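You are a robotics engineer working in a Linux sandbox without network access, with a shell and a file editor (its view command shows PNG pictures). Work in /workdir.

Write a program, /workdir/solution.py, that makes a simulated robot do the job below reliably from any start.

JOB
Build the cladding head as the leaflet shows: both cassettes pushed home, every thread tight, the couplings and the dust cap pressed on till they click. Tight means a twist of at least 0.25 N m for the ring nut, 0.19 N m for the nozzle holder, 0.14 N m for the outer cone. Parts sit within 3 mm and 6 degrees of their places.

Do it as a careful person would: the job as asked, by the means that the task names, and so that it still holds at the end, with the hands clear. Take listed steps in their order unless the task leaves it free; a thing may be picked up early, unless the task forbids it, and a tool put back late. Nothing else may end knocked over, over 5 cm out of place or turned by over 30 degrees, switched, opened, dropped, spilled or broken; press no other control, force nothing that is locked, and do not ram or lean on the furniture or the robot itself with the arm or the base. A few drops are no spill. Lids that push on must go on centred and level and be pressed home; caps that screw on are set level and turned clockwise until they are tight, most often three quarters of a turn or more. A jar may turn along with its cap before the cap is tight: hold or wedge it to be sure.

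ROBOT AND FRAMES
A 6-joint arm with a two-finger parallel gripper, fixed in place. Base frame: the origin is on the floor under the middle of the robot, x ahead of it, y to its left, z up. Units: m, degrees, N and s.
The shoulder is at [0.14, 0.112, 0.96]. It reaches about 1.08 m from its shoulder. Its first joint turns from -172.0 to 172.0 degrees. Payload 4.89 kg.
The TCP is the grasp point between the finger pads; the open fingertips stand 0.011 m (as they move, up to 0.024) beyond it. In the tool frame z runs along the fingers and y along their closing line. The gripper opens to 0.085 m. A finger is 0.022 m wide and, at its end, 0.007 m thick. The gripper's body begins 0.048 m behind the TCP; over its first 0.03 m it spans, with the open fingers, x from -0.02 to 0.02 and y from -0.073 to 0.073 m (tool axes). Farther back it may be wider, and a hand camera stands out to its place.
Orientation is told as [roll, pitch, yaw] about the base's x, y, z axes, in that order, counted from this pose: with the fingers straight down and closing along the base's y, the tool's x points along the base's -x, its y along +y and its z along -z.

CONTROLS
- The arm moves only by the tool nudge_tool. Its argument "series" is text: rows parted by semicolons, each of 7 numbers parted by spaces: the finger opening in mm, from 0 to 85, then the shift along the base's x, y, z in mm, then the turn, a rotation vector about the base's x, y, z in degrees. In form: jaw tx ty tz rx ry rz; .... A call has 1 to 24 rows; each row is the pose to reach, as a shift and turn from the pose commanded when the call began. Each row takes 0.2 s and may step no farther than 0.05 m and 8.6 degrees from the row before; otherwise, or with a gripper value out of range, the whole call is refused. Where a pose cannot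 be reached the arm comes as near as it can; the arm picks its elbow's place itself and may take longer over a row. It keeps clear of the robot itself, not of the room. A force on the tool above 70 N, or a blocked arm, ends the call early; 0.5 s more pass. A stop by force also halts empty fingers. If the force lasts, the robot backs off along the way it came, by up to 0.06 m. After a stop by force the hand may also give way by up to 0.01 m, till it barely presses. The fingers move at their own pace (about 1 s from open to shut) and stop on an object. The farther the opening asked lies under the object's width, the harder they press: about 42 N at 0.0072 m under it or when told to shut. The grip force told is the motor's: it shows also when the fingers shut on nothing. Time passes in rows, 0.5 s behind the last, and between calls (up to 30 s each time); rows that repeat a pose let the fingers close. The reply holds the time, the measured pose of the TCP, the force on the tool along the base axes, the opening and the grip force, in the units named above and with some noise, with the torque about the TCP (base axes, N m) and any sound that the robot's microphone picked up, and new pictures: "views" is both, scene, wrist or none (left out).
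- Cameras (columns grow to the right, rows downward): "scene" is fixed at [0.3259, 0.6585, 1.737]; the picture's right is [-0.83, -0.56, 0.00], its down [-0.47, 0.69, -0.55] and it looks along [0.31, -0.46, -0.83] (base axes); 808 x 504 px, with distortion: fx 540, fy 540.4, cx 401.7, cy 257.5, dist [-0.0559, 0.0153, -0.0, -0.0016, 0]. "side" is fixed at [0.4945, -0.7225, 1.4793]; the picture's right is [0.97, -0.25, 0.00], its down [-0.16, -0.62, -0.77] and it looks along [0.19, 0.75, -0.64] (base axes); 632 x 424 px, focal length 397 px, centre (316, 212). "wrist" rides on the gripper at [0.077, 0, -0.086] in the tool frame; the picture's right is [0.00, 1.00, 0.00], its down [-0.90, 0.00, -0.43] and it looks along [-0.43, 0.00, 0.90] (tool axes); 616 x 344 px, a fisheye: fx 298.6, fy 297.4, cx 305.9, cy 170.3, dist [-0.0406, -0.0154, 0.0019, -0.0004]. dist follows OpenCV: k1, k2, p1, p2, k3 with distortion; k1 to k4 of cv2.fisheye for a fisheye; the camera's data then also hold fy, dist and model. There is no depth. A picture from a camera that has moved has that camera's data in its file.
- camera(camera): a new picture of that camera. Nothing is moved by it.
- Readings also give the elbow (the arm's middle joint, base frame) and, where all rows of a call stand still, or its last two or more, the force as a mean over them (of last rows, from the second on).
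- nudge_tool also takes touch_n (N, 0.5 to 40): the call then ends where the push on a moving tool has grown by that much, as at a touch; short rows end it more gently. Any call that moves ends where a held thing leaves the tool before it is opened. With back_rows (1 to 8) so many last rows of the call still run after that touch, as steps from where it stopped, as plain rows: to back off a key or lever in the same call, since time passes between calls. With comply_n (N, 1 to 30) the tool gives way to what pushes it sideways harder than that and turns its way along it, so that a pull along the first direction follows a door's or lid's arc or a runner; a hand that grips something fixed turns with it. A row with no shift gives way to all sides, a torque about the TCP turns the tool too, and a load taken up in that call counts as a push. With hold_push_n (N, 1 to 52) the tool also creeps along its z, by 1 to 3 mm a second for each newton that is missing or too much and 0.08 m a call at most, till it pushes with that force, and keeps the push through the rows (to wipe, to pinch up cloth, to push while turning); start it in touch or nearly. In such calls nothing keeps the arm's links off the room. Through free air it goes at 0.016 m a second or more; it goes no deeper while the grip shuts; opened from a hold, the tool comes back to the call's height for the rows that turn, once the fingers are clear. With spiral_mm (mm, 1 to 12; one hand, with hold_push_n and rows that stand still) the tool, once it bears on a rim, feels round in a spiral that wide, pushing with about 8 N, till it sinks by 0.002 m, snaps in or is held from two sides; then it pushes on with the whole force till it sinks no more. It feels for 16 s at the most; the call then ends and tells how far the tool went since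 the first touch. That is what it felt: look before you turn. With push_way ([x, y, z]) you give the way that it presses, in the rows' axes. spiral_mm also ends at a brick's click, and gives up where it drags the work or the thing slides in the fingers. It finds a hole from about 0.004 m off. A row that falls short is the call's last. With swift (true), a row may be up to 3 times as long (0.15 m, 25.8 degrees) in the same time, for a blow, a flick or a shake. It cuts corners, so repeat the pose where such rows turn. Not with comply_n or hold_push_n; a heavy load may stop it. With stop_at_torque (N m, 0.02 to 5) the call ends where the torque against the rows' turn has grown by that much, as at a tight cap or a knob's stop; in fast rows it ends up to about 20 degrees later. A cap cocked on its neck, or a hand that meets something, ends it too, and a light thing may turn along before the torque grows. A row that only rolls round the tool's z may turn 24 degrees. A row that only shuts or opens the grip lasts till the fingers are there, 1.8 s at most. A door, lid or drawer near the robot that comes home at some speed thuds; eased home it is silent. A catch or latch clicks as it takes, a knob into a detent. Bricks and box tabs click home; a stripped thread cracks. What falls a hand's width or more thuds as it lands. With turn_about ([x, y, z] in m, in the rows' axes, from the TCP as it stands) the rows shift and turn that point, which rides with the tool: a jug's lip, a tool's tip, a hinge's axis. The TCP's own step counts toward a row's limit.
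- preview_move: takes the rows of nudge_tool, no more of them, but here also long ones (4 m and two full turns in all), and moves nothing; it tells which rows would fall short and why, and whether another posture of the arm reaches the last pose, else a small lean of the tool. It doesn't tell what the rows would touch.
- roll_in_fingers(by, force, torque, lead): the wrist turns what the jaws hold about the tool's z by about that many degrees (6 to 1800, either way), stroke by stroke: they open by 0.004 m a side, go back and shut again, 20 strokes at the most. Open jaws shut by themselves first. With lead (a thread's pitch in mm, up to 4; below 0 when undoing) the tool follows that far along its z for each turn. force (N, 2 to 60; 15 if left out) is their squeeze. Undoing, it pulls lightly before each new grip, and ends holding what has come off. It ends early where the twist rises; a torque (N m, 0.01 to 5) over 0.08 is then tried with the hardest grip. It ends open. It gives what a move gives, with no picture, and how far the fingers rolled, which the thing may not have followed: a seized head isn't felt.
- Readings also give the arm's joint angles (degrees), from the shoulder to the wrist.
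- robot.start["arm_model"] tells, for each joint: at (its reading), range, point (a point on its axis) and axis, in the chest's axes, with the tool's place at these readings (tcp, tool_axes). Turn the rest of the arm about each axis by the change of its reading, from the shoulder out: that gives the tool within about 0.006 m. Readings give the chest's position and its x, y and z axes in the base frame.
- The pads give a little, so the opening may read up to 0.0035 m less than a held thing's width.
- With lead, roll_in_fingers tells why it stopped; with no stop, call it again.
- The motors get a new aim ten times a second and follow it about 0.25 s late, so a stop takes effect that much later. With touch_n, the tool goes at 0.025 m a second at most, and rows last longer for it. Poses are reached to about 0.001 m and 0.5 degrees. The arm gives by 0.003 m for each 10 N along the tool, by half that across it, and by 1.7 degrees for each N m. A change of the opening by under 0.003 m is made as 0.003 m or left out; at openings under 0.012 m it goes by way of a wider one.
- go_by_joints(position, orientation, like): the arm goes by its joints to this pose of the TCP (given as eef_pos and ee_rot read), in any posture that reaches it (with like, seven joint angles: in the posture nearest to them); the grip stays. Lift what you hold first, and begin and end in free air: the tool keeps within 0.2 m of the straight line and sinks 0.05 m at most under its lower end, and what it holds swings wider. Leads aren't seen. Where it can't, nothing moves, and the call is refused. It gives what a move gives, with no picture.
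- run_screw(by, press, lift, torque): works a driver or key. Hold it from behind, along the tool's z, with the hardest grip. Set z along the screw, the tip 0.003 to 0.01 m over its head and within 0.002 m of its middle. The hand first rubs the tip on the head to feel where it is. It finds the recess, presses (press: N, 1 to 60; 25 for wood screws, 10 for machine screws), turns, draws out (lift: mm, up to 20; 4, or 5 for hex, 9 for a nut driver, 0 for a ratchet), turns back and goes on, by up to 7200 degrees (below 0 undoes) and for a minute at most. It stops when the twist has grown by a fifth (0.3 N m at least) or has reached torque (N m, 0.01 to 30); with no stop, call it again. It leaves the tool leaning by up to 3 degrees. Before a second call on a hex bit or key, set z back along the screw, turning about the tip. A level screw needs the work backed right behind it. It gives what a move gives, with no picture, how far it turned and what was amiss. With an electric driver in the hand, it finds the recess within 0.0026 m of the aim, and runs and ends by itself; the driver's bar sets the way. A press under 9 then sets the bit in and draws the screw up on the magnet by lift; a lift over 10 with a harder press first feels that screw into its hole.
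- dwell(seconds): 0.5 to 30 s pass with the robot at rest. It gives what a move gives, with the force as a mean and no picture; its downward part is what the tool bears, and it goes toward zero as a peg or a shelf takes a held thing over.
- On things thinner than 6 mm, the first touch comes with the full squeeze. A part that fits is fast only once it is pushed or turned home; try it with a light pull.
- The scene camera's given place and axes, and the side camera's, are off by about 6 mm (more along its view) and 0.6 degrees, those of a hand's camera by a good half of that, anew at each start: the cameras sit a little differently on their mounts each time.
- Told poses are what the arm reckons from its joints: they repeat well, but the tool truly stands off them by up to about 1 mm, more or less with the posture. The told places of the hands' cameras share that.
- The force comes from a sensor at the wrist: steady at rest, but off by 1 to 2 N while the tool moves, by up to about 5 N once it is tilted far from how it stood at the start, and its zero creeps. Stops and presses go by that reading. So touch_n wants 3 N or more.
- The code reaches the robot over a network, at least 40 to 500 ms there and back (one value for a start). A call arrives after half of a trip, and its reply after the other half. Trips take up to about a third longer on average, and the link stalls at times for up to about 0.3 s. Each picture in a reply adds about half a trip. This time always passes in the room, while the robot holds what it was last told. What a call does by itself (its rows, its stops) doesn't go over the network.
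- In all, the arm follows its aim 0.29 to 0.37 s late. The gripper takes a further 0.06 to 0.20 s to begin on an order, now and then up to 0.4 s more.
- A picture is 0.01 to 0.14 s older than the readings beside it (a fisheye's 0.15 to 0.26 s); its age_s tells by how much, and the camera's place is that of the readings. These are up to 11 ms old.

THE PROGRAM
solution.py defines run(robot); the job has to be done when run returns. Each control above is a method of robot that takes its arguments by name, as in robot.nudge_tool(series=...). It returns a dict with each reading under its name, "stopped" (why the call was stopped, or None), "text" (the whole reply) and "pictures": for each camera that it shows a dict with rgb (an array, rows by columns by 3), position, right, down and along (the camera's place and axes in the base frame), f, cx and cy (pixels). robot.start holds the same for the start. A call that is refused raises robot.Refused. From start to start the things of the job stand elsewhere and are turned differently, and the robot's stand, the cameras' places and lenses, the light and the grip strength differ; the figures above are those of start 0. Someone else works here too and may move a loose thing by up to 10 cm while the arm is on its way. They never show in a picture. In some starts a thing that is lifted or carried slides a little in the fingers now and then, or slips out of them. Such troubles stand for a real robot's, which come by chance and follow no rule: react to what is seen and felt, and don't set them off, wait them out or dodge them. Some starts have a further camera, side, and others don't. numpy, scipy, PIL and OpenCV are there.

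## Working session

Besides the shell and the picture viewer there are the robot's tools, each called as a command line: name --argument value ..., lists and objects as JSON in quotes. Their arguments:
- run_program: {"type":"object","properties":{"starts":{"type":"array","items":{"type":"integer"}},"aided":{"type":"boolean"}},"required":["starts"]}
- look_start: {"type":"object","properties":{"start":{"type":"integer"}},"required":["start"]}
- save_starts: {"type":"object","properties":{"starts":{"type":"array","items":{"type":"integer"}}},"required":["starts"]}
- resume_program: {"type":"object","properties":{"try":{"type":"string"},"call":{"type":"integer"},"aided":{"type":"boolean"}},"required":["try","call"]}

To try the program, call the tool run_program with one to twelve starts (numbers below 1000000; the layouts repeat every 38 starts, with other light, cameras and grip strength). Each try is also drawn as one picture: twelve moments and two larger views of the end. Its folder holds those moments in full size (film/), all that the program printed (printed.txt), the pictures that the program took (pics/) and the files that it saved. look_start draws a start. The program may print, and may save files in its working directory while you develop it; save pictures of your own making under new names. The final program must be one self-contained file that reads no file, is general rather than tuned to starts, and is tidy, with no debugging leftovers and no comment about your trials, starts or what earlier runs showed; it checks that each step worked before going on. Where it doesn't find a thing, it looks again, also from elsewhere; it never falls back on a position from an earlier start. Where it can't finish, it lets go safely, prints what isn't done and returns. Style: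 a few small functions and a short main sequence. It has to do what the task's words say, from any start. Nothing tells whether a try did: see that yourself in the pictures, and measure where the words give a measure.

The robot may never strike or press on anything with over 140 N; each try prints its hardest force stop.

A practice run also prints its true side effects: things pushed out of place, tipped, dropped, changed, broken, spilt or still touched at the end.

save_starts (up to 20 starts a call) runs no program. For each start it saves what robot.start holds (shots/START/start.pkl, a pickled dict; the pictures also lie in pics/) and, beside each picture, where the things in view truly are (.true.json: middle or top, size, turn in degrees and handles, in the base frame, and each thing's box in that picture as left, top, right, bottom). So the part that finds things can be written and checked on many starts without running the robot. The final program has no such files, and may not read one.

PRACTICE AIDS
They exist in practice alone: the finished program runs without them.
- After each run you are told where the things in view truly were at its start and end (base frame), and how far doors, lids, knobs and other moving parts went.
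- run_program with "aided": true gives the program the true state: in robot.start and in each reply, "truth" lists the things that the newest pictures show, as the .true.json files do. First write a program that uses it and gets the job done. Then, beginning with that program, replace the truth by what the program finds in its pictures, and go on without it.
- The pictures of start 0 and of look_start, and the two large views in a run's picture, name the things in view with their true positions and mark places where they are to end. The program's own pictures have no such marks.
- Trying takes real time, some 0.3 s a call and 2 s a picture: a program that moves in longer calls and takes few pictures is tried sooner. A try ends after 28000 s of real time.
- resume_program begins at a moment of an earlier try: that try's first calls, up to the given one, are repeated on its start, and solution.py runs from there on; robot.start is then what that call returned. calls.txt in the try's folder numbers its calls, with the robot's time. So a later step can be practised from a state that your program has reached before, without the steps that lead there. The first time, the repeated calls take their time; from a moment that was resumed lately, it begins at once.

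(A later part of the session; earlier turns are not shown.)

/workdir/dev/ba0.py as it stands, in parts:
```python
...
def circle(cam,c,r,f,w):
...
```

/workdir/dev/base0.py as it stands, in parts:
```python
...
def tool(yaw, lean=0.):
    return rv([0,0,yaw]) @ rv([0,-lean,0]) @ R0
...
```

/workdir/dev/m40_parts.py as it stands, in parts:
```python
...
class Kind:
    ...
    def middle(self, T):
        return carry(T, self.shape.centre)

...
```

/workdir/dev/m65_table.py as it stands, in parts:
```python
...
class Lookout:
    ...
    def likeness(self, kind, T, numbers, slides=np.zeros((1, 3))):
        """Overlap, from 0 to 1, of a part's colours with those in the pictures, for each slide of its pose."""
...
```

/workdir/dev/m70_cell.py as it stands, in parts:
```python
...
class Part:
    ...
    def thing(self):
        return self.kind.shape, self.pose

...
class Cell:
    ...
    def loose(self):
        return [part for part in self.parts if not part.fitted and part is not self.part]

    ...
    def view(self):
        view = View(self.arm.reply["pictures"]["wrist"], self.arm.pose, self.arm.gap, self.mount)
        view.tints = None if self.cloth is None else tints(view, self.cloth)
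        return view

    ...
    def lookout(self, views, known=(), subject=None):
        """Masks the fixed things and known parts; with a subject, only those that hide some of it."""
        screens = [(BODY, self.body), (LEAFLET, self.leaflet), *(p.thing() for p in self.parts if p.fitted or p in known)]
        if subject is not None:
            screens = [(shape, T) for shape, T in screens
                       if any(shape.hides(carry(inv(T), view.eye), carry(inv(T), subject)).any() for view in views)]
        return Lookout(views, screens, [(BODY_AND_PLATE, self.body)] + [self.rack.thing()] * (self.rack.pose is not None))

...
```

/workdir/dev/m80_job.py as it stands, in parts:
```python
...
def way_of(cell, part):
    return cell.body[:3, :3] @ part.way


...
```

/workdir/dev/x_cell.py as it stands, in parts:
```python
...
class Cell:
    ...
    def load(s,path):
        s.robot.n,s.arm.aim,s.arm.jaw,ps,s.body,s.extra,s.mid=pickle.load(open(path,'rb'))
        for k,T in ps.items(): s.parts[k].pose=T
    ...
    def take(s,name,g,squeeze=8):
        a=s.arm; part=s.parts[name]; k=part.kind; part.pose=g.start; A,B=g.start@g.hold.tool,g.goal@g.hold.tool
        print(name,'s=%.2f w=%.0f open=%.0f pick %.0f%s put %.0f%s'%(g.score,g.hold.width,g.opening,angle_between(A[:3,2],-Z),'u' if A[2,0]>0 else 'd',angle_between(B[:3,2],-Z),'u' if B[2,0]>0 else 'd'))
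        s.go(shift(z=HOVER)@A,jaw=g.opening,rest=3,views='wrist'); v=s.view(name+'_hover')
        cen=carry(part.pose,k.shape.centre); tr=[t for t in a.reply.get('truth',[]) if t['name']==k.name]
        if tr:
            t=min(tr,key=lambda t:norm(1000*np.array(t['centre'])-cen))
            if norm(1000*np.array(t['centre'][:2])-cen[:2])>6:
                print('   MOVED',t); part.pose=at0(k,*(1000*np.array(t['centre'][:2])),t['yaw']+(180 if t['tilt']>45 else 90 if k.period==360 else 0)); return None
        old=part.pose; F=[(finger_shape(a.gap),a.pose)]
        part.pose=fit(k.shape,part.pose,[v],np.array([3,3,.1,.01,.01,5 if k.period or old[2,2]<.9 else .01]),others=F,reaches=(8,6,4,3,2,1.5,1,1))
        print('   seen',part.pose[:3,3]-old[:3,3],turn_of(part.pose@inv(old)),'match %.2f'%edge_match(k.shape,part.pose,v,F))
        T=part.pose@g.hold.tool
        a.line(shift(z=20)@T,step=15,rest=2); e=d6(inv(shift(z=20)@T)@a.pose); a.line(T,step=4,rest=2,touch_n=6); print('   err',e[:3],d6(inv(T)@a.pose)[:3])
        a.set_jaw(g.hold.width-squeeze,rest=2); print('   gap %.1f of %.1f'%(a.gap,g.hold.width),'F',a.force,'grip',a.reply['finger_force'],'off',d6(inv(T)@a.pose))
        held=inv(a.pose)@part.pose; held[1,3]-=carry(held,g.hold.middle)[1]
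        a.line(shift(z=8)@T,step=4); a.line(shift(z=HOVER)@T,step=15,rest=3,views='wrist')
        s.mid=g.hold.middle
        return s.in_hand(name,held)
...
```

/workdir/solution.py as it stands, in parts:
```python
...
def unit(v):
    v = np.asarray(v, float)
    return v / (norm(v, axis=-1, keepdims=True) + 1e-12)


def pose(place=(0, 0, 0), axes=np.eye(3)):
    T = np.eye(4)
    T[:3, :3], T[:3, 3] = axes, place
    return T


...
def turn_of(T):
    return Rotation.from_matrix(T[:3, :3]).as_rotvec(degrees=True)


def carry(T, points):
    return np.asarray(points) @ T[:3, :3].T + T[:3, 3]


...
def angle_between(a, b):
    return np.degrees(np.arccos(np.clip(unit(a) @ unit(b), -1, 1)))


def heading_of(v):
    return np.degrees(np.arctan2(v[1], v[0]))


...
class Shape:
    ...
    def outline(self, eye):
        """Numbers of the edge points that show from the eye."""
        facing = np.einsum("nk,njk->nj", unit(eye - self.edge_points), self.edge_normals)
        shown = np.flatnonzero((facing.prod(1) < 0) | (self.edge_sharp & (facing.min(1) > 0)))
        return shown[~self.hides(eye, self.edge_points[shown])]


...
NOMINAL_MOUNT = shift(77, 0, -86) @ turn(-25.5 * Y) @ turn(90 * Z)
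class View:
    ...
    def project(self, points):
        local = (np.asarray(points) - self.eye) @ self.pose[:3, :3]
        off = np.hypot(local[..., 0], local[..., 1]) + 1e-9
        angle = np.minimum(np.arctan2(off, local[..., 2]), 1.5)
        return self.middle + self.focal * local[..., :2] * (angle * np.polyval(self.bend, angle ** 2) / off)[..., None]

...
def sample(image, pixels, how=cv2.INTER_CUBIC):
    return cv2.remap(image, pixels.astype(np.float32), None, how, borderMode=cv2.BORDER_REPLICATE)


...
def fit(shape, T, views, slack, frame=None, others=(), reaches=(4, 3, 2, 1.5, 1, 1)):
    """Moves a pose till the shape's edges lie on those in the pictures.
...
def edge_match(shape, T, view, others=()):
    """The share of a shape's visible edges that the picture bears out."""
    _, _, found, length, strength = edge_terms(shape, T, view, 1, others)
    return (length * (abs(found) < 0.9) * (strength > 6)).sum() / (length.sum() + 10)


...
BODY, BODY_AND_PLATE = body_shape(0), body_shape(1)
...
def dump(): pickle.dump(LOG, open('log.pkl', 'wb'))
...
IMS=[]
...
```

```bash
cd /workdir; cat dev/m80_job.py
```

```text
# ---------------------------------------------------------------- picking up and setting down

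class Changed(Trouble):
    """Things were not where the plan had them; they have been noted, and a new plan is due."""


def take(cell, part, grasp):
    """Looks at a part once more, grips it and lifts it."""
    arm, kind, hold = cell.arm, part.kind, grasp.hold
    hover, middle = shift(z=HOVER) @ grasp.start @ hold.tool, kind.middle(grasp.start)
    if cell.room(part).in_sight((hover @ cell.mount)[:3, 3], middle):
        view = cell.look_from(hover, grasp.opening)
    else:
        view = cell.gaze(middle, heading_of(middle - SHOULDER), 190)
    seen = cell.confirm(part, grasp.start, view)
    if seen is None:
        part.lose()
        raise Changed(f"the {kind.name} is not where it was")
    part.pose = seen
    cell.note_gone([view])
    if any(other.last_seen is not None and other.pose is None for other in cell.loose()):
        raise Changed("a neighbour has been moved")
    if norm(kind.middle(seen) - middle) > 3 or norm(turn_of(seen @ inv(grasp.start))) > 6:
        raise Changed(f"the {kind.name} lies differently")
    T = seen @ hold.tool
    if view.tool is not arm.pose or norm(arm.aim[:3, 3] - hover[:3, 3]) > 5:
        cell.go(shift(z=HOVER) @ T, grasp.opening)
    arm.line(shift(z=20) @ T, step=15, rest=2)
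    arm.line(T, step=4, rest=2, touch_n=6)
    if arm.pose[2, 3] - T[2, 3] < 2.5:
        arm.set_jaw(hold.width - (5 if kind is CAP else 8), rest=2)
    if not arm.holds() or abs(arm.gap - hold.width) > 2.5:
        arm.set_jaw(grasp.opening, rest=2)
        arm.line(shift(z=HOVER) @ T, step=12)
        part.lose()
        raise Trouble(f"the {kind.name} was missed")
    cell.part, cell.grasp, cell.held = part, grasp._replace(start=seen), inv(arm.pose) @ seen
    cell.held[1, 3] -= carry(cell.held, hold.middle)[1]
    if not (arm.line(shift(z=8) @ T, step=4) and arm.line(shift(z=HOVER) @ T, step=15) and arm.holds()):
        raise Trouble(f"the {kind.name} did not come along")


def look_in_hand(cell, T):
    """Takes the held part to a pose and corrects its place in the hand if it has slipped."""
    view, shape = cell.look_from(T @ inv(cell.held)), cell.part.kind.shape
    if not cell.arm.holds():
        raise Trouble(f"the {cell.part.kind.name} slipped out")
    assumed, frame = view.tool @ cell.held, view.tool @ pose(carry(cell.held, cell.grasp.hold.middle))
    seen = fit(shape, assumed, [view], np.array([2, .3, 2, .5, 4, .5]), frame, [view.hand], WIDE_REACHES)
    change = inv(frame) @ seen @ inv(assumed) @ frame
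    if norm(change[:3, 3]) > 1.8 or norm(turn_of(change)) > 4:
        cell.held = inv(view.tool) @ seen


def let_go(cell, opening, way):
    """Opens the fingers, draws the hand back by a vector and gives a view from there."""
    cell.part.pose, cell.part = cell.arm.pose @ cell.held, None
    cell.arm.set_jaw(opening, rest=2)
    cell.arm.line(pose(way) @ cell.arm.aim, step=12, rest=3, views="wrist")
    return cell.view()


def set_down(cell, goal):
    """Lowers the held part onto the table and notes how it comes to rest."""
    arm, part, kind = cell.arm, cell.part, cell.part.kind
    look_in_hand(cell, shift(z=HOVER) @ goal)
    arm.line(shift(z=8) @ goal @ inv(cell.held), step=15, rest=2)
    arm.line(shift(z=-4) @ goal @ inv(cell.held), step=2, touch_n=3.5)
    view = let_go(cell, cell.grasp.hold.width + 7, HOVER * Z)
    seen = cell.confirm(part, kind.settled(part.pose), view)
    if seen is None:
        part.lose()
    else:
        part.pose = seen


def recover(cell):
    """Leaves the hand empty and clear: puts back what it holds, or notes where that was lost."""
    arm, part = cell.arm, cell.part
    if part and arm.holds():
        try:
            return set_down(cell, cell.grasp.start)
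        except Trouble:
            if arm.holds():
                raise
    if cell.part:
        part.lose(arm.pose[:3, 3])
        cell.part = None


# ---------------------------------------------------------------- planning

GOOD = -1.2
Move = namedtuple("Move", "score part grasp to_seat")


def move_aside(cell, part, room, start):
    grasp = plan_staging(room, part.kind, start, cell.free_spots(part))
    return Move(score_of(grasp), part, grasp, False)


def move_to_seat(cell, part, room, start, stops=2):
    """The first of the moves that bring a part to its seat, scored by the hardest of them."""
    offsets = np.outer((0, 5, part.entry / 2 + 5, part.entry + 12), way_of(cell, part))
    grasp = plan_fitting(room, part.kind, start, cell.body @ part.seat, offsets)
    direct = Move(score_of(grasp), part, grasp, True)
    aside = move_aside(cell, part, room, start) if direct.score < GOOD and stops and part.moves < 4 else None
    if score_of(aside) > direct.score + .5:
        after = move_to_seat(cell, part, room, part.kind.settled(aside.grasp.goal), stops - 1)
        return max(direct, aside._replace(score=min(aside.score, after.score) - .5), key=score_of)
    return direct


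def with_room_made(cell, part, plan):
    """The plan's move for a part, or the moving of a neighbour if that makes it much easier."""
    moves = [plan(cell, part, cell.room(part), part.pose)]
    ends = [part.kind.middle(part.pose), carry(cell.body, part.seat[:3, 3] + part.entry * part.way)]
    distances = {other: norm(other.kind.middle(other.pose) - ends, axis=1).min() - other.kind.shape.radius
                 for other in cell.loose() if other is not part and other.pose is not None and other.moves < 3}
    for other in sorted(distances, key=distances.get)[:5]:
        if max(map(score_of, moves)) < GOOD and distances[other] < 130:
            aside = move_aside(cell, other, cell.room(other), other.pose)
            if aside.grasp:
                after = plan(cell, part, cell.room(part, other), part.pose)
                moves.append(aside._replace(score=max(min(aside.score, after.score) - .6, -20 - distances[other] / 50)))
    move = max(moves, key=score_of)
    if move.grasp is None:
        raise Trouble(f"no way to get hold of the {part.kind.name}")
    return move


def in_the_way(cell, part, other):
    """Whether another part stands where this one has to slide in."""
    path = np.vstack([carry(cell.body @ pose(far * part.way) @ part.seat, part.kind.shape.skin) for far in (30, part.entry + 14)])
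    return cKDTree(path).query(carry(other.pose, other.kind.shape.skin))[0].min() < 5


def about_to_be_shut_in(cell, part, other):
    """Whether another part, which will be hard to get at in its turn, gets harder with this one on the body."""
    def room_before(later):
        return cell.room(other, fitted=cell.parts[:cell.parts.index(later)])

    if other.moves > 1 or norm(carry(inv(cell.body), other.kind.middle(other.pose))[:2]) > 190:
        return False
    if other.outlook is None or other.outlook[0] is not other.pose:
        other.outlook = other.pose, move_to_seat(cell, other, room_before(other), other.pose).score
    if other.outlook[1] > GOOD:
        return False
    now, later = (move_aside(cell, other, room, other.pose).score
                  for room in (cell.room(other), room_before(cell.parts[cell.parts.index(part) + 1])))
    return now > max(later, other.outlook[1]) + .4


def next_move(cell, part):
    """What to move next so as to get this part to its seat."""
    for other in cell.loose():
        if other is not part and other.pose is not None and (in_the_way(cell, part, other) or about_to_be_shut_in(cell, part, other)):
            return with_room_made(cell, other, move_aside)
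    return with_room_made(cell, part, move_to_seat)


# ---------------------------------------------------------------- putting parts on

def way_of(cell, part):
    return cell.body[:3, :3] @ part.way


def left_to_go(cell, goal):
    return ((cell.arm.pose @ cell.held)[:3, 3] - goal[:3, 3]) @ way_of(cell, cell.part)


def insert(cell, goal):
    """Brings the held part to its goal, feeling for the opening where it catches."""
    arm, part = cell.arm, cell.part
    way = way_of(cell, part)
    for _ in range(3):
        look_in_hand(cell, pose((part.entry + 12) * way) @ goal)
        arm.line(pose(part.entry * way) @ goal @ inv(cell.held), step=6, rest=2)
        for _ in range(3):
            arm.line(pose(-(left_to_go(cell, goal) + 2.5) * way) @ arm.aim, step=4, touch_n=4)
            if arm.holds() and left_to_go(cell, goal) > part.slack:
                arm.feel_for_hole(-way, 9)
            if not arm.holds():
                raise Trouble(f"the {part.kind.name} slipped out")
            if left_to_go(cell, goal) < part.slack:
                return
        arm.line(pose((part.entry + 12 - left_to_go(cell, goal)) * way) @ arm.aim, step=6)
    raise Trouble(f"the {part.kind.name} doesn't go on")


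def push(arm, way, force):
    """Pushes on in short steps till something clicks or the force has grown by so much, then eases off."""
    start, before = arm.aim, arm.force
    for _ in range(int(force / 2)):
        if arm.clicked or (before - arm.force) @ way > force:
            break
        arm.line(pose(1.5 * way) @ arm.aim, rest=1)
    arm.line(pose(way * ((arm.pose[:3, 3] - start[:3, 3]) @ way)) @ start, rest=1)


def release(cell, goal):
    """Lets go of a part on the body and looks whether it sits at its goal."""
    part, way = cell.part, way_of(cell, cell.part)
    view = let_go(cell, cell.grasp.hold.width + 7, (max(part.entry, 25) + 12) * way)
    part.pose, part.fitted = goal, True
    return offset_seen(cell, part, view)


def offset_seen(cell, part, view):
    """How far along its way a part on the body is from its pose; None if it is missing."""
    others = [view.hand, (BODY, cell.body), *(p.thing() for p in cell.parts if p.fitted and p is not part)]
    way, shape = way_of(cell, part), part.kind.shape
    frame = pose(part.kind.middle(part.pose), Rotation.align_vectors([way], [Z])[0].as_matrix())
    seen = fit(shape, part.pose, [view], np.array([.4, .4, 3, .5, .5, .5]), frame, others, WIDE_REACHES[1:])
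    return (seen[:3, 3] - part.pose[:3, 3]) @ way


def just_rest(cell, goal):
    release(cell, goal)


def push_home(cell, goal):
    cell.arm.clicked = False
    push(cell.arm, -way_of(cell, cell.part), 14)
    release(cell, goal)


def press_with_fingertips(cell, part, home):
    """Presses a part on the body down with shut fingers till it clicks."""
    arm, top, room = cell.arm, part.kind.shape.skin[:, 2].max(), cell.room(part)
    tools = [tool_at((0, 0, top), 0, lean) @ shift(z=-fingertip(0)) for lean in (0, 10, 20)]
    score, T = max(((score - n / 3, place @ tool) for n, tool in enumerate(tools)
                    for score, place in [best_pose(room, spun(part.kind, home), tool, 0, FROM_ABOVE)] if score is not None),
                   key=lambda choice: choice[0], default=(0, None))
    if T is None:
        raise Trouble(f"no room to press the {part.kind.name}")
    cell.go(shift(z=30) @ T, jaw=0, rest=2)
    for force in (30, 42):
        arm.line(shift(z=12) @ T, rest=2)
        arm.line(shift(z=-3) @ T, step=2, touch_n=4)
        push(arm, -Z, force)
        if arm.clicked:
            break
    height = arm.pose[2, 3] - T[2, 3]
    arm.line(shift(z=40) @ T, step=15)
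    if not arm.clicked and abs(height) > 1.5:
        raise Trouble(f"the {part.kind.name} doesn't click")
    part.pose = home


def click_coupling(cell, goal):
    part = cell.part
    release(cell, goal)
    cell.arm.clicked = False
    press_with_fingertips(cell, part, shift(z=-4.5) @ goal)


def click_cap(cell, goal):
    part = cell.part
    push(cell.arm, -Z, 14)
    release(cell, goal)
    if not cell.arm.clicked:
        press_with_fingertips(cell, part, goal)


def screw(depth, torque):
    """A way to fasten: screws the held part down by about this depth, till it takes the torque."""
    def fasten(cell, goal):
        arm, part, width = cell.arm, cell.part, cell.grasp.hold.width
        rolled, stops = 0., 0
        while stops < 2:
            reply = arm.roll(by=720, force=15, torque=1.45 * torque, lead=LEAD)
            rolled += reply["fingers rolled"]
            stops = stops + 1 if reply["stopped"] and (stops == 0 or reply["fingers rolled"] < 60) else int(bool(reply["stopped"]))
            place = shift(z=-min(depth, LEAD * rolled / 360)) @ goal
            arm.line(place @ inv(cell.held), jaw=width + 14, rest=3)
            if rolled > 360 * (depth / LEAD + 6):
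                raise Trouble(f"the {part.kind.name} doesn't get tight")
        release(cell, shift(z=-depth) @ goal)
    return fasten


LEAD = 1.5


def leaflet_steps():
    """The parts in the order in which they go on."""
    def on_post(kind, height, fasten=just_rest, top=168, **more):
        return Part(kind, shift(z=height), top + 4 - height, fasten, **more)

    carrier = shift(z=107.4)
    return [*(Part(kind, shift(-38, 0, SLOTS[kind.colour]), 64, push_home, -X) for kind in (LENS, WINDOW)),
            *(Part(kind, PORTS[kind.colour] @ shift(z=-9.5), 14, click_coupling, slack=3) for kind in COUPLINGS),
            on_post(INSULATOR, 66), on_post(JACKET, 76), on_post(SPACER, 98), on_post(CARRIER, 107.4), on_post(DIFFUSER, 131.7),
            on_post(NUT, 150.3, screw(8.6, .25)), on_post(HOLDER, 162.4, screw(5, .19), slack=1.5),
            on_post(INNER, 177.8, top=186), on_post(OUTER, 181.9, screw(4.5, .14), top=216),
            *(Part(JET, carrier @ socket @ shift(z=-15), 19, just_rest, socket[:3, 2]) for socket in SOCKETS),
            on_post(CAP, 207.2, click_cap, top=216, slack=4)]


def install(cell, part):
    """Gets one part onto the body, moving it or others aside first where that is needed."""
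    failures = 0
    for _ in range(24):
        cell.search(part)
        _, taken, grasp, to_seat = next_move(cell, part)
        try:
            take(cell, taken, grasp)
            if to_seat:
                cell.arm.clicked = False
                insert(cell, grasp.goal)
                return part.fasten(cell, grasp.goal)
            set_down(cell, grasp.goal)
            taken.moves += 1
        except Trouble as trouble:
            failures += not isinstance(trouble, Changed)
            if part.fitted or failures > 5:
                raise
            recover(cell)
    raise Trouble(f"the {part.kind.name} could not be taken")


def build(cell):
    cell.survey()
    jets = [part for part in cell.parts if part.kind is JET]
    for jet, T in zip(jets, sorted((jet.pose for jet in jets), key=lambda T: T is None or T[2, 2] < .9)):
        jet.pose = T
    for part in cell.parts:
        install(cell, part)


def withdraw(cell):
    recover(cell)
    if cell.body is not None:
        cell.go(cell.body @ tool_at((-200, 0, 330), 0), jaw=85, rest=2)


def run(robot):
    cell = Cell(robot, leaflet_steps())
    try:
        build(cell)
        print("The cladding head is built.")
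    except (Trouble, robot.Refused) as trouble:
        print(f"Stopped: {trouble}. Not done: {', '.join(part.kind.name for part in cell.parts if not part.fitted)}.")
    withdraw(cell)
```

```bash
cd /workdir; cat dev/off.py dev/sim.py dev/x_common.py dev/x8.py; ls runs | tail -30; ls /tmp/*.py /tmp/*.pkl; cat /tmp/t7.py
```

```text
import pickle,sys,time,json,glob,os
for m in sorted(glob.glob('/workdir/dev/m[0-9]*.py')): exec(compile(open(m).read(),m,'exec'))
exec(open('/workdir/dev/truth.py').read())
_s=open('/workdir/dev/tools.py').read(); exec(_s[_s.index('np.set_printoptions'):_s.index('def fit_dims')])
class R_: pass
def logviews(path,mount=NOMINAL_MOUNT):
    out=[]
    for e in pickle.load(open(path,'rb')):
        r=R_(); r.start=e['r']; a=Arm(r); v=View(e['pic'],a.pose,a.gap,mount); v.tag=e['tag']; v.e=e; out.append(v)
    return out
def bgr(v): return np.clip(v.rgb,0,255).astype(np.uint8)[...,::-1].copy()
def d6(T): return np.r_[T[:3,3],turn_of(T)]
def draw(v,items,im=None):
    im=bgr(v) if im is None else im
    for k,(sh,T) in enumerate(items):
        for x,y in v.project(carry(T,sh.edge_points[sh.outline(carry(inv(T),v.eye))])): cv2.circle(im,(int(x*4),int(y*4)),2,(0,255,0),-1,cv2.LINE_AA,2)
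    return im
STARTS=(1,4,6,14,15,22,23,30)
NAMES='STEEL DARK WHITE YELLOW ORANGE RED GREEN BLUE BROWN BRASS COPPER GLASS CLOTH'.split()
def load_start(n):
    body,M=pickle.load(open('/workdir/dev/cal.pkl','rb'))[n]
    return body,logviews(f'/workdir/runs/016_start{n}/log.pkl',M)
def render_full(shape,T,v):
    eye=carry(inv(T),v.eye); f=np.flatnonzero(shape.fronts(eye)); f=f[np.argsort(-norm(shape.faces[f].mean(1)-eye,axis=1))]
    im=np.full(v.rgb.shape[:2],255,np.uint8)
    for q,c in zip(np.round(v.project(carry(T,shape.faces[f]))*8).astype(np.int32),shape.colours[f]): cv2.fillConvexPoly(im,q,int(c),shift=3)
    return im
exec(open('/workdir/dev/off.py').read())
cv2.setNumThreads(1)
def offline_cell(body,leaf,rp,P):
    r=R_(); r.start=pickle.load(open('/workdir/shots/0/start.pkl','rb')); c=Cell(r,leaflet_steps()); c.body,c.leaflet,c.rack.pose=body,leaf,rp
    for p,T in zip(c.parts,P): p.pose=c.in_rack(T) if p.kind is JET else T
    c.spots=carry(body,[(x,y,0) for x in range(-230,330,25) for y in range(-560,560,25)])[:,:2]
    jets=[p for p in c.parts if p.kind is JET]
    for jet,T in zip(jets,sorted((j.pose for j in jets),key=lambda T:T[2,2]<.9)): jet.pose=T
    return c
def lean(T): return '%.0f%s'%(angle_between(T[:3,2],-Z),'u' if T[2,0]>0 else 'd')
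def simulate(c):
    out=[]
    for part in c.parts:
        moves=[]
        for _ in range(8):
            try: _,p,g,seat=next_move(c,part)
            except Trouble as e: out.append('FAIL '+str(e)); break
            if g.score<-.5 or not seat: out.append(('' if seat else 'STAGE ')+p.kind.name.split()[0 if p.kind not in (JET,CARRIER,NUT) else 1][:6]+' %.1f'%g.score+(' %s/%s'%(lean(g.start@g.hold.tool),lean(g.goal@g.hold.tool)) if g.score<0 or not seat else ''))
            if seat: part.pose=g.goal; break
            p.pose=p.kind.settled(g.goal); p.moves+=1
        part.fitted=True; part.pose=c.body@part.seat@(shift(z=-4.5) if part.kind in COUPLINGS+[HOLDER,OUTER] else shift(z=-8.6*(part.kind is NUT)))
    return out
def from_truth(n):
    body=pickle.load(open('/workdir/dev/bodies.pkl','rb'))[n]; body=body[0] if isinstance(body,tuple) else body
    yaw=heading_of(body[:3,0])
    if abs(yaw)<10: body=shift(round(body[0,3]/25)*25,round(body[1,3]/25)*25,740)
    else: body=shift(body[0,3],body[1,3],740)@turn(np.sign(yaw)*45*Z)
    tr=truth(n); P=[]; extra=iter([(-200,-200),(-200,300),(-220,50),(-220,-100),(-220,150),(-220,-300)])
    for p in leaflet_steps():
        k=p.kind; t=next((t for t in tr if t['name']==k.name),None)
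        if t is None: P.append(k.grounded(body@shift(*next(extra)))); continue
        tr.remove(t); R=turn((t['yaw']+(180 if t['tilt']>45 else 90 if k.period==360 else 0))*Z)@turn(t['tilt']*Y)
        P.append(pose(1000*np.array(t['centre'])-k.middle(R))@R)
        if k.lift(P[-1])<1.5: P[-1]=k.grounded(P[-1])
    return body,body@shift(175),body@shift(0,-330),P
if __name__=='__main__':
    for n in map(int,sys.argv[1:]):
        t=time.time(); out=simulate(offline_cell(*(pickle.load(open(f'/tmp/found{n}.pkl','rb')) if os.path.exists(f'/tmp/found{n}.pkl') else from_truth(n)))); print(n,'%.0fs'%(time.time()-t),' | '.join(out),flush=True)

import pickle, time, os
np.set_printoptions(precision=2, suppress=True, linewidth=170)
LOG = []
class Proxy:
    def __init__(s, robot, n=0): s.r=robot; s.start=robot.start; s.Refused=robot.Refused; s.n=n
    def __getattr__(s, name):
        f=getattr(s.r,name)
        def g(**kw):
            r=f(**kw); s.n+=1
            extra=[l for l in r['text'].split('\n') if l.split(':')[0] not in ('clock','eef_pos','ee_rot','wrist_force','mean force','wrist_torque','finger_gap','finger_force','joint angles','elbow',"joints allow a turn about the tool's z of",'chest position','chest axes')]
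            if extra: print('      [%d %s] %s'%(s.n,name,' | '.join(extra).replace("; the commanded pose now lies on the row's line, as far along as the tool got",'').replace('the force on the tool changed by as much as was asked','touch')))
            return r
        return g
def keep(arm, tag='', **kw):
    r = arm.reply
    LOG.append(dict(tag=tag, pic=r['pictures']['wrist'], r={k: v for k, v in r.items() if k != 'pictures'}, **kw))
def dump(): pickle.dump(LOG, open('log.pkl', 'wb'))
def gaze(target, heading, elev, dist):
    T = tool_at((0, 0, 0), heading, 64.5 - elev)
    T[:3, 3] = np.array(target) - T[:3, :3] @ (np.array([77, 0, -86.]) + dist * np.array([-0.431, 0, 0.902]))
    return T
def crop(view,items,centre,half,size=400,gain=1.25):
    d=unit(centre-view.eye); r=unit(np.cross(d,view.pose[:3,1])); u=np.cross(r,d)
    g=np.linspace(-half,half,size); A,B=np.meshgrid(g,-g)
    im=np.clip(sample(view.rgb,view.project(centre+A[...,None]*r+B[...,None]*u))*gain,0,255).astype(np.uint8)[...,::-1].copy()
    for k,(sh,T) in enumerate(items):
        P=carry(T,sh.edge_points[sh.outline(carry(inv(T),view.eye))])-view.eye
        P=P[P@d>1]; P=P*(norm(centre-view.eye)/(P@d))[:,None]
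        for x,y in zip(P@r,P@u): cv2.circle(im,(int(round(((x+half)/(2*half)*(size-1))*4)),int(round(((half-y)/(2*half)*(size-1))*4))),3,[(0,255,0),(255,0,255),(0,255,255)][k%3],-1,cv2.LINE_AA,2)
    return im
IMS=[]
def snap(view,items,centre,half,label='',size=330):
    im=crop(view,items,centre,half,size); cv2.putText(im,label,(4,14),0,0.5,(0,0,0),3); cv2.putText(im,label,(4,14),0,0.5,(255,255,255),1); IMS.append(im)
def sheets(cols=4,rows=3):
    for k in range(0,len(IMS),cols*rows):
        ims=IMS[k:k+cols*rows]; ims+=[ims[0]*0]*(-len(ims)%cols)
        cv2.imwrite('sheet%d.png'%(k//(cols*rows)),np.vstack([np.hstack(ims[i:i+cols]) for i in range(0,len(ims),cols)]))
def d6(T): return np.r_[T[:3,3],turn_of(T)]

def run(robot):
    robot=Proxy(robot); a=Arm(robot); mount=NOMINAL_MOUNT
    def shot(tag): keep(a,tag); return View(a.reply['pictures']['wrist'],a.pose,a.gap,mount)
    try:
        body=None
        for az in (0,-50,50,-100,100):
            T=tool_at(SHOULDER+520*turn(az*Z)[:3,0]+230*Z,az,12)
            a.sweep([joints_for(a.aim,-8),joints_for(T)],jaw=85,rest=3,views='wrist'); body=find_body(shot('search'))
            if body is not None: break
        y,s=np.meshgrid(np.arange(-280,281,10.),np.arange(0,301,10.)); leaf=np.c_[110+s.ravel()*.5,y.ravel(),s.ravel()*.866]
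        room=Room(np.vstack([carry(body,BODY_AND_PLATE.skin),carry(body,leaf)]))
        def go(T,tag):
            q=raised(T,0)
            if q is None: print('no',tag); return
            a.sweep(route(room,a.aim,arm_frames(q)[0],hand_boxes(85)),rest=3,views='wrist'); return shot(tag)
        for x,ys in ((-215,(-400,-135,135,400)),(45,(400,-400))):
            for y in ys: go(body@tool_at((x,y,254),0),'survey')
        for h in (-130,-65,0,65,130):
            go(body@turn(h*Z)@tool_at((-20,0,215),0),'body')
        print(len(LOG),a.reply['clock'])
    finally:
        dump()
003_start8
004_start0
005_start0
007_start0
008_start0
009_start0
010_start0
011_start0
012_start0
013_start0
014_start0
015_start0
016_start1
016_start14
016_start15
016_start22
016_start23
016_start30
016_start4
016_start6
/tmp/S.pkl
/tmp/found1.pkl
/tmp/found14.pkl
/tmp/found15.pkl
/tmp/found22.pkl
/tmp/found23.pkl
/tmp/found30.pkl
/tmp/found4.pkl
/tmp/found6.pkl
/tmp/fv.pkl
/tmp/g.py
/tmp/gh.py
/tmp/l.py
/tmp/t1.py
/tmp/t2.py
/tmp/t2b.py
/tmp/t3.py
/tmp/t4.py
/tmp/t5.py
/tmp/t6.py
/tmp/t7.py
/tmp/t8.py
/tmp/t9.py
exec(open('/workdir/dev/off.py').read())
cv2.setNumThreads(1)
KINDS=[LENS,WINDOW,*COUPLINGS,INSULATOR,JACKET,SPACER,CARRIER,DIFFUSER,NUT,HOLDER,INNER,OUTER,JET,JET,JET,JET,CAP]
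for n in map(int,sys.argv[1:]):
    body,V=load_start(n); t0=time.time()
    cloth=table_colour(body,V)
    for v in V: v.tints=tints(v,cloth)
    leaf=find_leaflet(body,V)
    grid=carry(body,np.dstack([*np.meshgrid(np.arange(-340,340,2.5),np.arange(-660,660,2.5)),np.zeros((528,272))]))
    L=Lookout(V,[(BODY,body),(LEAFLET,leaf)],[(BODY_AND_PLATE,body)]); rp,=L.find([RACK],grid)
    L=Lookout(V,[(BODY,body),(LEAFLET,leaf)],[(BODY_AND_PLATE,body),(RACK.shape,rp)]); P=L.find(KINDS,grid)
    out=[]; ims=[]
    for k,T,s in zip(KINDS,P,L.scores):
        if T is None: out.append(k.name[:5]+' NONE'); continue
        c=carry(T,k.shape.centre); tr=[1000*np.array(t['centre']) for t in truth(n) if t['name']==k.name]; e=min([norm((c-q)[:2]) for q in tr],default=0)
        out.append('%s %.2f'%(k.name[:5],s)+(' E%.0f'%e if e>2.5 else '')+(' L%.0f'%k.lift(T) if k.lift(T)>.5 else '')+(' T%.0f'%angle_between(T[:3,2],Z) if T[2,2]<.99 else ''))
        if k.shape.radius<26 and k.colour not in (WHITE,DARK,STEEL,BROWN): ims.append(crop(V[L.best_views(k,c)[0]],[(k.shape,T)],c,36,110,1.3))
    print(n,'leaf',d6(inv(body)@leaf)[[0,1,5]],'rack',d6(inv(body)@rp)[[0,1]],'%.0fs'%(time.time()-t0),' | '.join(out))
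    pickle.dump((body,leaf,rp,P),open(f'/tmp/found{n}.pkl','wb')); cv2.imwrite(f'/tmp/row{n}.png',np.hstack(ims+[ims[0]*0]*(11-len(ims))))
```

```bash
cd /workdir; ls runs/016_start1 runs/016_start1/pics | head -50; cat runs/016_start1/pics/$(ls runs/016_start1/pics | grep json | tail -1); head -5 runs/016_start1/calls.txt | cut -c1-300; df -h /workdir | tail -1; du -sh runs; free -g | head -2; cat dev/truth.py
```

```text
runs/016_start1:
calls.txt
film
film.png
log.pkl
pics
printed.txt
solution.py

runs/016_start1/pics:
000_scene.json
000_scene.png
000_side.json
000_side.png
000_wrist.json
000_wrist.png
001_wrist.json
001_wrist.png
002_wrist.json
002_wrist.png
004_wrist.json
004_wrist.png
005_wrist.json
005_wrist.png
007_wrist.json
007_wrist.png
008_wrist.json
008_wrist.png
012_wrist.json
012_wrist.png
015_wrist.json
015_wrist.png
016_wrist.json
016_wrist.png
017_wrist.json
017_wrist.png
019_wrist.json
019_wrist.png
020_wrist.json
020_wrist.png
{"position": [0.6411, -0.4714, 1.0412], "right": [-0.9967, 0.0809, 0.003], "down": [0.0742, 0.8977, 0.4344], "along": [0.0325, 0.4332, -0.9007], "f": 298.6, "cx": 305.9, "cy": 170.3, "fy": 297.4, "dist": [-0.0406, -0.0154, 0.0019, -0.0004], "model": "fisheye", "age_s": 0.25}1 2.5 s nudge_tool
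2 7.8 s nudge_tool
3 11.0 s nudge_tool
4 14.2 s nudge_tool
5 17.4 s nudge_tool
/dev/vda        252G  2.1G   80G   3% /
370M	runs
               total        used        free      shared  buff/cache   available
Mem:               3           0           3           0           0           3
import json,glob,numpy as np
def truth(n):
    seen=[]
    for f in sorted(glob.glob(f'/workdir/shots/{n%38}/pics/*.true.json')):
        for t in json.load(open(f))['things']:
            if not any(s['name']==t['name'] and np.linalg.norm(np.subtract(s['centre'],t['centre']))<0.003 for s in seen): seen.append(t)
    return seen
```

```bash
cd /workdir; cat dev/x7.py | head -60; tail -40 runs/015_start0/printed.txt | cut -c1-260
```

```text
def lower(c,name,held,goal,way,start,end=-2,tries=2):
    a=c.arm; p=c.parts[name]; k=p.kind
    c.go(pose(way*(start+12))@goal@inv(held),part=p,held=held,rest=3,views='wrist')
    held=c.in_hand(name,held,'pre'); a.line(pose(way*start)@goal@inv(held),rest=2,step=6); c.tell('pre',held,goal); c.extra=(held,goal); c.save(name+'_pre')
    a.line(pose(way*end)@goal@inv(held),step=3,touch_n=4); c.tell('down',held,goal)
    return held
def screw(c,name,held,goal,tq):
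    a=c.arm
    for i in range(4):
        r=a.note(c.robot.roll_in_fingers(by=720,force=15,torque=tq,lead=1.5),True); c.tell('roll',held,goal)
        a.set_jaw(a.gap,rest=3,views='wrist'); T=final(c,name,shift(z=(a.pose@held)[2,3]-goal[2,3])@goal); print('  z',T[2,3]-740)
        if r['stopped']: break
    c.save(name+'_rolled')
    for t in (1.3,1.7,2.2,4):
        T0=a.aim; w=c.parts[name].kind.grips[0][1]; a.set_jaw(w-12,rest=3)
        a.follow([a.aim@turn(2*k*Z) for k in range(1,12)],stop_at_torque=t*tq/1.4); print('own',t*tq/1.4,'%.1f'%turn_of(inv(T0)@a.pose)[2],a.reply['wrist_torque']); a.set_jaw(w+12,rest=2); a.line(T0,rest=2)
    return T
def run(robot):
    c=Cell(robot); a=c.arm; c.load('/workdir/runs/012_start0/state_nut_rolled.pkl'); held,goal=c.extra; c.parts['nut'].pose=goal
    try:
        a.line(shift(z=45)@a.aim,step=15,rest=2)
        name='holder'; held,goal=c.pick(name,shift(z=155.6),Z,(0,22)); held=lower(c,name,held,goal,Z,17)
        c.parts[name].pose=screw(c,name,held,goal,0.27); a.line(shift(z=45)@a.aim,step=15,rest=2); c.save(name); zh=c.parts[name].pose[2,3]-740
        name='inner'; held,goal=c.pick(name,shift(z=zh+22),Z,(0,16)); held=lower(c,name,held,goal,Z,10,-6)
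        a.set_jaw(26,rest=2); a.line(shift(z=45)@a.aim,step=15,rest=3,views='wrist'); c.parts[name].pose=final(c,name,goal); c.save(name)
        name='outer'; held,goal=c.pick(name,shift(z=zh+20),Z,(0,48),spots=((680,60),(650,360))); held=lower(c,name,held,goal,Z,42)
        c.parts[name].pose=screw(c,name,held,goal,0.2); a.line(shift(z=55)@a.aim,step=15,rest=2); c.save(name); zo=c.parts[name].pose[2,3]-740
        for i,S in enumerate(SOCKETS):
            name=f'j{i}'; way=S[:3,2]; held,goal=c.pick(name,shift(z=107.4)@S@shift(z=-15),way,(0,25)); held=lower(c,name,held,goal,way,19,-3)
            if ((a.pose@held)[:3,3]-goal[:3,3])@way>3: a.follow([a.aim]*4,hold_push_n=8,spiral_mm=3,push_way=list(-way)); c.tell('spiral',held,goal)
            if i==0: a.follow([a.aim]*6,hold_push_n=18,push_way=list(-way)); c.tell('push',held,goal)
            a.set_jaw(24,rest=2); a.line(pose(way*45)@a.aim,step=15,rest=3,views='wrist'); c.parts[name].pose=final(c,name,goal); c.save(name)
        name='cap'; held,goal=c.pick(name,shift(z=zo+28),Z,(0,20),squeeze=4); held=lower(c,name,held,goal,Z,13,-6); c.save('cap_down')
        for i in range(6):
            a.line(shift(z=-2)@a.aim,rest=1); c.tell('press',held,goal)
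            if 'heard' in a.reply['text']: break
        a.set_jaw(34,rest=2); a.line(shift(z=45)@a.aim,step=15,rest=3,views='wrist'); final(c,name,goal); c.save(name)
    finally:
        dump(); sheets(5,3)
   in hand [-0.09  0.01 -0.14  0.14 -0.16 -0.03] match 0.65 gap 14.0 F [ 0.1 -0.6 -1. ]
   in hand [ 0.08  0.09 -0.09 -0.02  0.18  0.  ] match 0.60 gap 14.0 F [ 0.3 -0.1 -1.3]
   pre: off [ 0.01 -0.11 18.85 -0.08 -0.08  0.01] F [ 1.1 -0.5 -0.7] M [ 0.1   0.22 -0.02] gap 14.0 t 1295.2
== saved j2_pre call 340 t 1295.2
      [341 nudge_tool] stopped in row 8: touch
   down: off [ 0.62  0.74  0.18 -0.08 -0.08  0.01] F [ 0.7 -0.9 -0.3] M [ 0.18  0.11 -0.02] gap 14.0 t 1298.0
   final [-0.14  0.17  0.48 -0.13  0.07 -0.  ] match 0.61
== saved j2 call 343 t 1302.1
j3 s=1.01 w=14 open=28 pick 10d put 5u
   seen [ 0.27 -0.25 -0.  ] [-0.  0.  0.] match 0.79
   err [ 0.01 -0.43 -0.2 ] [-0.32 -0.1   0.16]
   gap 14.0 of 14.2 F [ 0.1 -0.4 -0.5] grip 41.5 off [-0.34 -0.1   0.06  0.27  0.1  -0.2 ]
   in hand [ 0.   -0.01 -0.18 -0.    0.    0.  ] match 0.63 gap 14.0 F [ 0.8 -0.8 -1.7]
   in hand [ 0.41 -0.02  0.21  0.03  0.93 -0.01] match 0.70 gap 14.0 F [-0.2 -0.3 -0.8]
   pre: off [ 0.37 -0.19 18.63  0.21  0.13  0.04] F [ 0.7 -0.5 -1.2] M [0.09 0.18 0.  ] gap 14.0 t 1327.7
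== saved j3_pre call 351 t 1327.7
      [352 nudge_tool] stopped in row 8: touch
   down: off [-0.21 -0.33  0.05  0.21  0.13  0.04] F [ 0.8 -0.2 -0.5] M [ 0.13  0.14 -0.02] gap 14.0 t 1330.6
   final [ 0.01 -0.18  0.    0.19  0.07 -0.  ] match 0.53
== saved j3 call 354 t 1334.9
cap s=1.08 w=20 open=34 pick 0d put 0d
   seen [-0.04  0.32 -0.  ] [-0. -0.  0.] match 0.92
   err [0.19 0.21 0.45] [0.02 0.31 0.35]
   gap 20.0 of 19.8 F [ 0.  -0.3 -0.3] grip 20.2 off [ 0.    0.08  0.25  0.2   0.4  -0.  ]
   in hand [-0.21  0.01  0.49 -0.   -0.11 -0.  ] match 0.89 gap 20.0 F [ 0.3 -0.2 -1.1]
   in hand [-0.01  0.01  0.07  0.01 -0.25  0.  ] match 0.87 gap 20.0 F [ 0.4 -0.2 -1. ]
   pre: off [ 0.67 -0.35 12.7  -0.1  -0.26 -0.1 ] F [ 0.5 -0.8 -0.6] M [ 0.15  0.13 -0.02] gap 20.0 t 1360.0
== saved cap_pre call 362 t 1360.0
      [363 nudge_tool] stopped in row 4: touch
   down: off [ 0.57 -0.25  6.6  -0.1  -0.26 -0.1 ] F [ 0.7 -0.3 -1. ] M [ 0.08  0.11 -0.02] gap 20.0 t 1361.9
== saved cap_down call 363 t 1361.9
   press: off [ 0.27 -0.25  4.6  -0.1  -0.26 -0.1 ] F [ 0.5 -0.1 -0.5] M [ 0.05  0.16 -0.01] gap 20.0 t 1363.3
   press: off [ 0.67 -0.15  2.4  -0.1  -0.26 -0.1 ] F [ 0.7 -0.5 -0.5] M [ 0.12  0.19 -0.02] gap 20.0 t 1364.8
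   press: off [ 0.47 -0.05  1.2  -0.1  -0.26 -0.1 ] F [ 0.2 -1.1  1.5] M [ 0.21  0.1  -0.03] gap 20.0 t 1366.2
   press: off [ 0.42 -0.05  1.   -0.1  -0.36 -0.1 ] F [ 0.2 -1.   5.6] M [ 0.19  0.13 -0.03] gap 20.0 t 1367.7
   press: off [ 0.57 -0.05  0.9  -0.1  -0.46 -0.1 ] F [-0.3 -1.4  7.7] M [ 0.25  0.11 -0.03] gap 20.0 t 1369.1
      [369 nudge_tool] heard: snap
   press: off [ 0.17  0.05 -0.   -0.1  -0.46 -0.1 ] F [-1.8 -0.3  9.2] M [ 0.11  0.12 -0.01] gap 20.0 t 1370.6
   final [ 0.05  0.12 -0.25 -0.04 -0.03 -0.  ] match 0.89
== saved cap call 371 t 1374.9
```

```bash
cd /workdir/dev; cat > x_debug.py <<'EOF'


# ================================================================ development aids (not part of the final program)
import pickle, time, os, traceback
np.set_printoptions(precision=2, suppress=True, linewidth=200)
RESUME = None
TRACE = open('trace.txt', 'w'); EVENTS = []; IMS = []; G = {}
def log(*a): print(*a, file=TRACE, flush=True)
def d6(T): return np.r_[T[:3, 3], turn_of(T)]
PLAIN = ('clock','eef_pos','ee_rot','wrist_force','mean force','wrist_torque','finger_gap','finger_force','joint angles','elbow',"joints allow a turn about the tool's z of",'chest position','chest axes')
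class Proxy:
    def __init__(s, robot, n=0): s.r=robot; s.start=robot.start; s.Refused=robot.Refused; s.n=n; s.clock=0
    def __getattr__(s, name):
        f=getattr(s.r,name)
        def g(**kw):
            try: r=f(**kw)
            except s.Refused as e: log('      REFUSED', name, kw, e); raise
            s.n+=1; s.clock=r.get('clock',0)
            extra=[l for l in r['text'].split('\n') if l.split(':')[0] not in PLAIN]
            opt=' '.join('%s=%s'%(k,v) for k,v in kw.items() if k not in ('series','views','push_way'))
            F=np.array(r['wrist_force'])
            line=' | '.join(extra).replace("; the commanded pose now lies on the row's line, as far along as the tool got",'').replace('the force on the tool changed by as much as was asked','touch')
            log('      %s[%d] %s %s p %s gap %.1f/%s g %.0f F %s %s'%('!' if extra else ' ',s.n,name[:5],opt,np.round(1000*np.array(r['eef_pos']),1),1000*r['finger_gap'],kw.get('series','-').split()[0][:4],r['finger_force'],F,line))
            return r
        return g
def crop(view,items,centre,half,size=260,gain=1.2):
    d=unit(centre-view.eye); r=unit(np.cross(d,view.pose[:3,1])); u=np.cross(r,d)
    g=np.linspace(-half,half,size); A,B=np.meshgrid(g,-g)
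    im=np.clip(sample(view.rgb,view.project(centre+A[...,None]*r+B[...,None]*u))*gain,0,255).astype(np.uint8)[...,::-1].copy()
    for k,(sh,T) in enumerate(items):
        P=carry(T,sh.edge_points[sh.outline(carry(inv(T),view.eye))])-view.eye
        P=P[P@d>1]; P=P*(norm(centre-view.eye)/(P@d))[:,None]
        for x,y in zip(P@r,P@u): cv2.circle(im,(int(round(((x+half)/(2*half)*(size-1))*4)),int(round(((half-y)/(2*half)*(size-1))*4))),2,[(0,255,0),(255,0,255),(0,255,255)][k%3],-1,cv2.LINE_AA,2)
    return im
def snap(view,kind,T,label):
    im=crop(view,[(kind.shape,T)],kind.middle(T),kind.shape.radius*1.15+10); label='%d %s'%(view.n,label)
    cv2.putText(im,label,(3,12),0,0.42,(0,0,0),3); cv2.putText(im,label,(3,12),0,0.42,(255,255,255),1)
    os.makedirs('snaps',exist_ok=True); cv2.imwrite('snaps/%03d_%04d.jpg'%(len(IMS),view.n),im); IMS.append(1)
def state(c):
    return dict(mount=c.mount,body=c.body,leaflet=c.leaflet,cloth=c.cloth,spots=c.spots,rack=c.rack.pose,held=c.held,part=None if c.part is None else c.parts.index(c.part),
                parts=[{k:v for k,v in vars(p).items() if k not in ('kind','fasten','seat','way','entry','slack','outlook')} for p in c.parts],aim=c.arm.aim,jaw=c.arm.jaw,n=c.arm.robot.n)
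def restore(c,s):
    c.mount,c.body,c.leaflet,c.cloth,c.spots,c.rack.pose=(s[k] for k in ('mount','body','leaflet','cloth','spots','rack'))
    for p,d in zip(c.parts,s['parts']): vars(p).update(d)
    c.arm.aim,c.arm.jaw,c.arm.robot.n=s['aim'],s['jaw'],s['n']
def event(tag,view,**kw): EVENTS.append(dict(tag=tag,view=view.n,state=state(G['c']),**kw))
def patch(owner,name):
    def deco(f):
        orig=globals()[name] if owner is None else getattr(owner,name)
        def g(*a,**k): return f(orig,*a,**k)
        if owner is None: globals()[name]=g
        else: setattr(owner,name,g)
    return deco
def lean(T): return '%.0f%s'%(angle_between(T[:3,2],-Z),'u' if T[2,0]>0 else 'd')
def where(c,p,T=None):
    T=p.pose if T is None else T
    return 'None' if T is None else '(%.0f %.0f %.1f t%.0f h%.0f)'%(*p.kind.middle(T),angle_between(T[:3,2],Z),heading_of(T[:3,2 if abs(T[2,2])<.9 else 0]))
exec(open('/workdir/dev/x_patches.py').read())
EOF
cat > x_patches.py <<'EOF'
@patch(Cell,'view')
def _(orig,c):
    v=orig(c); v.n=c.arm.robot.n; EVENTS.append(dict(tag='view',view=v.n,tool=v.tool,gap=c.arm.gap)); return v
@patch(Cell,'survey')
def _(orig,c):
    if RESUME: return restore(c,pickle.load(open(RESUME,'rb')))
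    t=time.process_time(); orig(c); log('SURVEY %.0fs body'%(time.process_time()-t),d6(c.body),'mount',d6(inv(NOMINAL_MOUNT)@c.mount),'leaf',d6(inv(c.body)@c.leaflet)[[0,1,5]],'rack',where(c,c.rack))
    for p in c.parts: log('   ',p.kind.name,where(c,p))
@patch(Cell,'search')
def _(orig,c,part):
    before=[p for p in c.loose() if p.pose is None]; orig(c,part)
    for p in before: log('  SEARCHED',p.kind.name,where(c,p))
@patch(Part,'lose')
def _(orig,p,*a): log('  LOST',p.kind.name); orig(p,*a)
@patch(Cell,'confirm')
def _(orig,c,part,T,view):
    seen=orig(c,part,T,view); k=part.kind; S=T if seen is None else seen; event('confirm',view,part=c.parts.index(part),T=T,seen=seen)
    m=edge_match(k.shape,S,view,[view.hand]); l=c.lookout([view],subject=carry(T,k.shape.skin[::9])).likeness(k,S,[0])[0]
    log('  confirm',k.name,'NO' if seen is None else k.middle(seen)-k.middle(T),turn_of(S@inv(T)),'match %.2f like %.2f'%(m,l)); snap(view,k,S,'conf %s %.2f %.2f'%('NO'*(seen is None),m,l)); return seen
@patch(None,'next_move')
def _(orig,c,part):
    t=time.process_time(); m=orig(c,part); g=m.grasp
    log(' PLAN %.1fs'%(time.process_time()-t),m.part.kind.name,'seat' if m.to_seat else 'ASIDE '+where(c,m.part,g.goal),'%.2f'%m.score,'%.2f'%g.score,lean(g.start@g.hold.tool),lean(g.goal@g.hold.tool),'w %.0f open %.0f'%(g.hold.width,g.opening),'from',where(c,m.part)); return m
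@patch(None,'look_in_hand')
def _(orig,c,T):
    h=c.held; orig(c,T); v=c.view(); k=c.part.kind; event('hand',v,before=h,middle=c.grasp.hold.middle); A=v.tool@h; frame=v.tool@pose(carry(h,c.grasp.hold.middle))
    seen=fit(k.shape,A,[v],np.array([2,.3,2,.5,4,.5]),frame,[v.hand],WIDE_REACHES); m=edge_match(k.shape,seen,v,[v.hand])
    log('  in hand',d6(inv(frame)@seen@inv(A)@frame),'match %.2f'%m,'CHANGED'*(h is not c.held)); snap(v,k,v.tool@c.held,'hand %.2f'%m)
@patch(None,'left_to_go')
def _(orig,c,goal):
    r=orig(c,goal); log('   left %.1f'%r,d6(inv(goal)@c.arm.pose@c.held)); return r
@patch(None,'offset_seen')
def _(orig,c,part,view):
    r=orig(c,part,view); event('seated',view,part=c.parts.index(part)); S=part.pose if r is None else pose(r*way_of(c,part))@part.pose
    m=edge_match(part.kind.shape,S,view,[view.hand,(BODY,c.body),*(p.thing() for p in c.parts if p.fitted and p is not part)])
    log('  seated',part.kind.name,r if r is None else '%.2f'%r,'match %.2f'%m); snap(view,part.kind,S,'seat %s %.2f'%(r if r is None else '%.1f'%r,m)); return r
@patch(None,'recover')
def _(orig,c):
    import sys
    if sys.exc_info()[1] is not None: log('  TROUBLE',repr(sys.exc_info()[1])); print('  trouble at %d:'%c.arm.robot.n,sys.exc_info()[1]) if not isinstance(sys.exc_info()[1],Changed) else None
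    orig(c)
@patch(None,'install')
def _(orig,c,part):
    if part.fitted: return
    i=c.parts.index(part); log('== %d %s call %d t %.0f'%(i,part.kind.name,c.arm.robot.n,c.arm.robot.clock)); pickle.dump(state(c),open('state%d.pkl'%i,'wb')); orig(c,part)
@patch(None,'build')
def _(orig,c): G['c']=c; orig(c)
@patch(None,'run')
def _(orig,robot):
    t=time.time(); p=Proxy(robot)
    try: orig(p)
    except Exception: log(traceback.format_exc()); raise
    finally: pickle.dump(EVENTS,open('events.pkl','wb')); print('calls',p.n,'clock %.0f real %.0f cpu %.0f'%(p.clock,time.time()-t,time.process_time()))
EOF
cat > mkd.sh <<'EOF'
#!/bin/bash
# debug build; optional argument: state file to resume from
cd /workdir/dev; (cat m[0-9]*.py; sed '/^exec(open/d' x_debug.py | sed "s#^RESUME = None#RESUME = ${1:+'}${1:-None}${1:+'}#"; cat x_patches.py) > ../solution.py; python3 -m py_compile ../solution.py && rm -rf ../__pycache__
EOF
cat > mkf.sh <<'EOF'
#!/bin/bash
cd /workdir/dev; cat m[0-9]*.py > ../solution.py; python3 -m py_compile ../solution.py && rm -rf ../__pycache__
EOF
chmod +x mkd.sh mkf.sh; ./mkd.sh /a/b.pkl; grep -n "^RESUME" ../solution.py; ./mkd.sh; grep -n "^RESUME" ../solution.py; wc -l ../solution.py; grep -h "roll_in" ../runs/01[2-5]_start0/printed.txt | cut -c1-330 | head -12
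```

```text
1562:RESUME = 
1666 ../solution.py
      [197 roll_in_fingers] fingers rolled: 360.0 | strokes: 4
      [199 roll_in_fingers] fingers rolled: 360.0 | strokes: 4
      [201 roll_in_fingers] fingers rolled: 360.0 | strokes: 4
      [203 roll_in_fingers] fingers rolled: 360.0 | strokes: 4
      [205 roll_in_fingers] fingers rolled: 360.0 | strokes: 4
      [207 roll_in_fingers] fingers rolled: 225.0 | strokes: 4 | stopped: the twist at the wrist rose to the torque asked for
      [210 roll_in_fingers] fingers rolled: 0.0 | strokes: 2 | stopped: the twist at the wrist rose to the torque asked for
      [212 roll_in_fingers] fingers rolled: 0.0 | strokes: 2 | stopped: the twist at the wrist rose to the torque asked for
      [214 roll_in_fingers] fingers rolled: 90.0 | strokes: 2
      [216 roll_in_fingers] fingers rolled: 90.0 | strokes: 2
      [218 roll_in_fingers] fingers rolled: 90.0 | strokes: 2
      [220 roll_in_fingers] fingers rolled: 90.0 | strokes: 2./mkd.sh: line 3: bad substitution: no closing `}' in '}${1:-None}${1:+'
  File "../solution.py", line 1562
    RESUME = 
             ^
SyntaxError: invalid syntax
```

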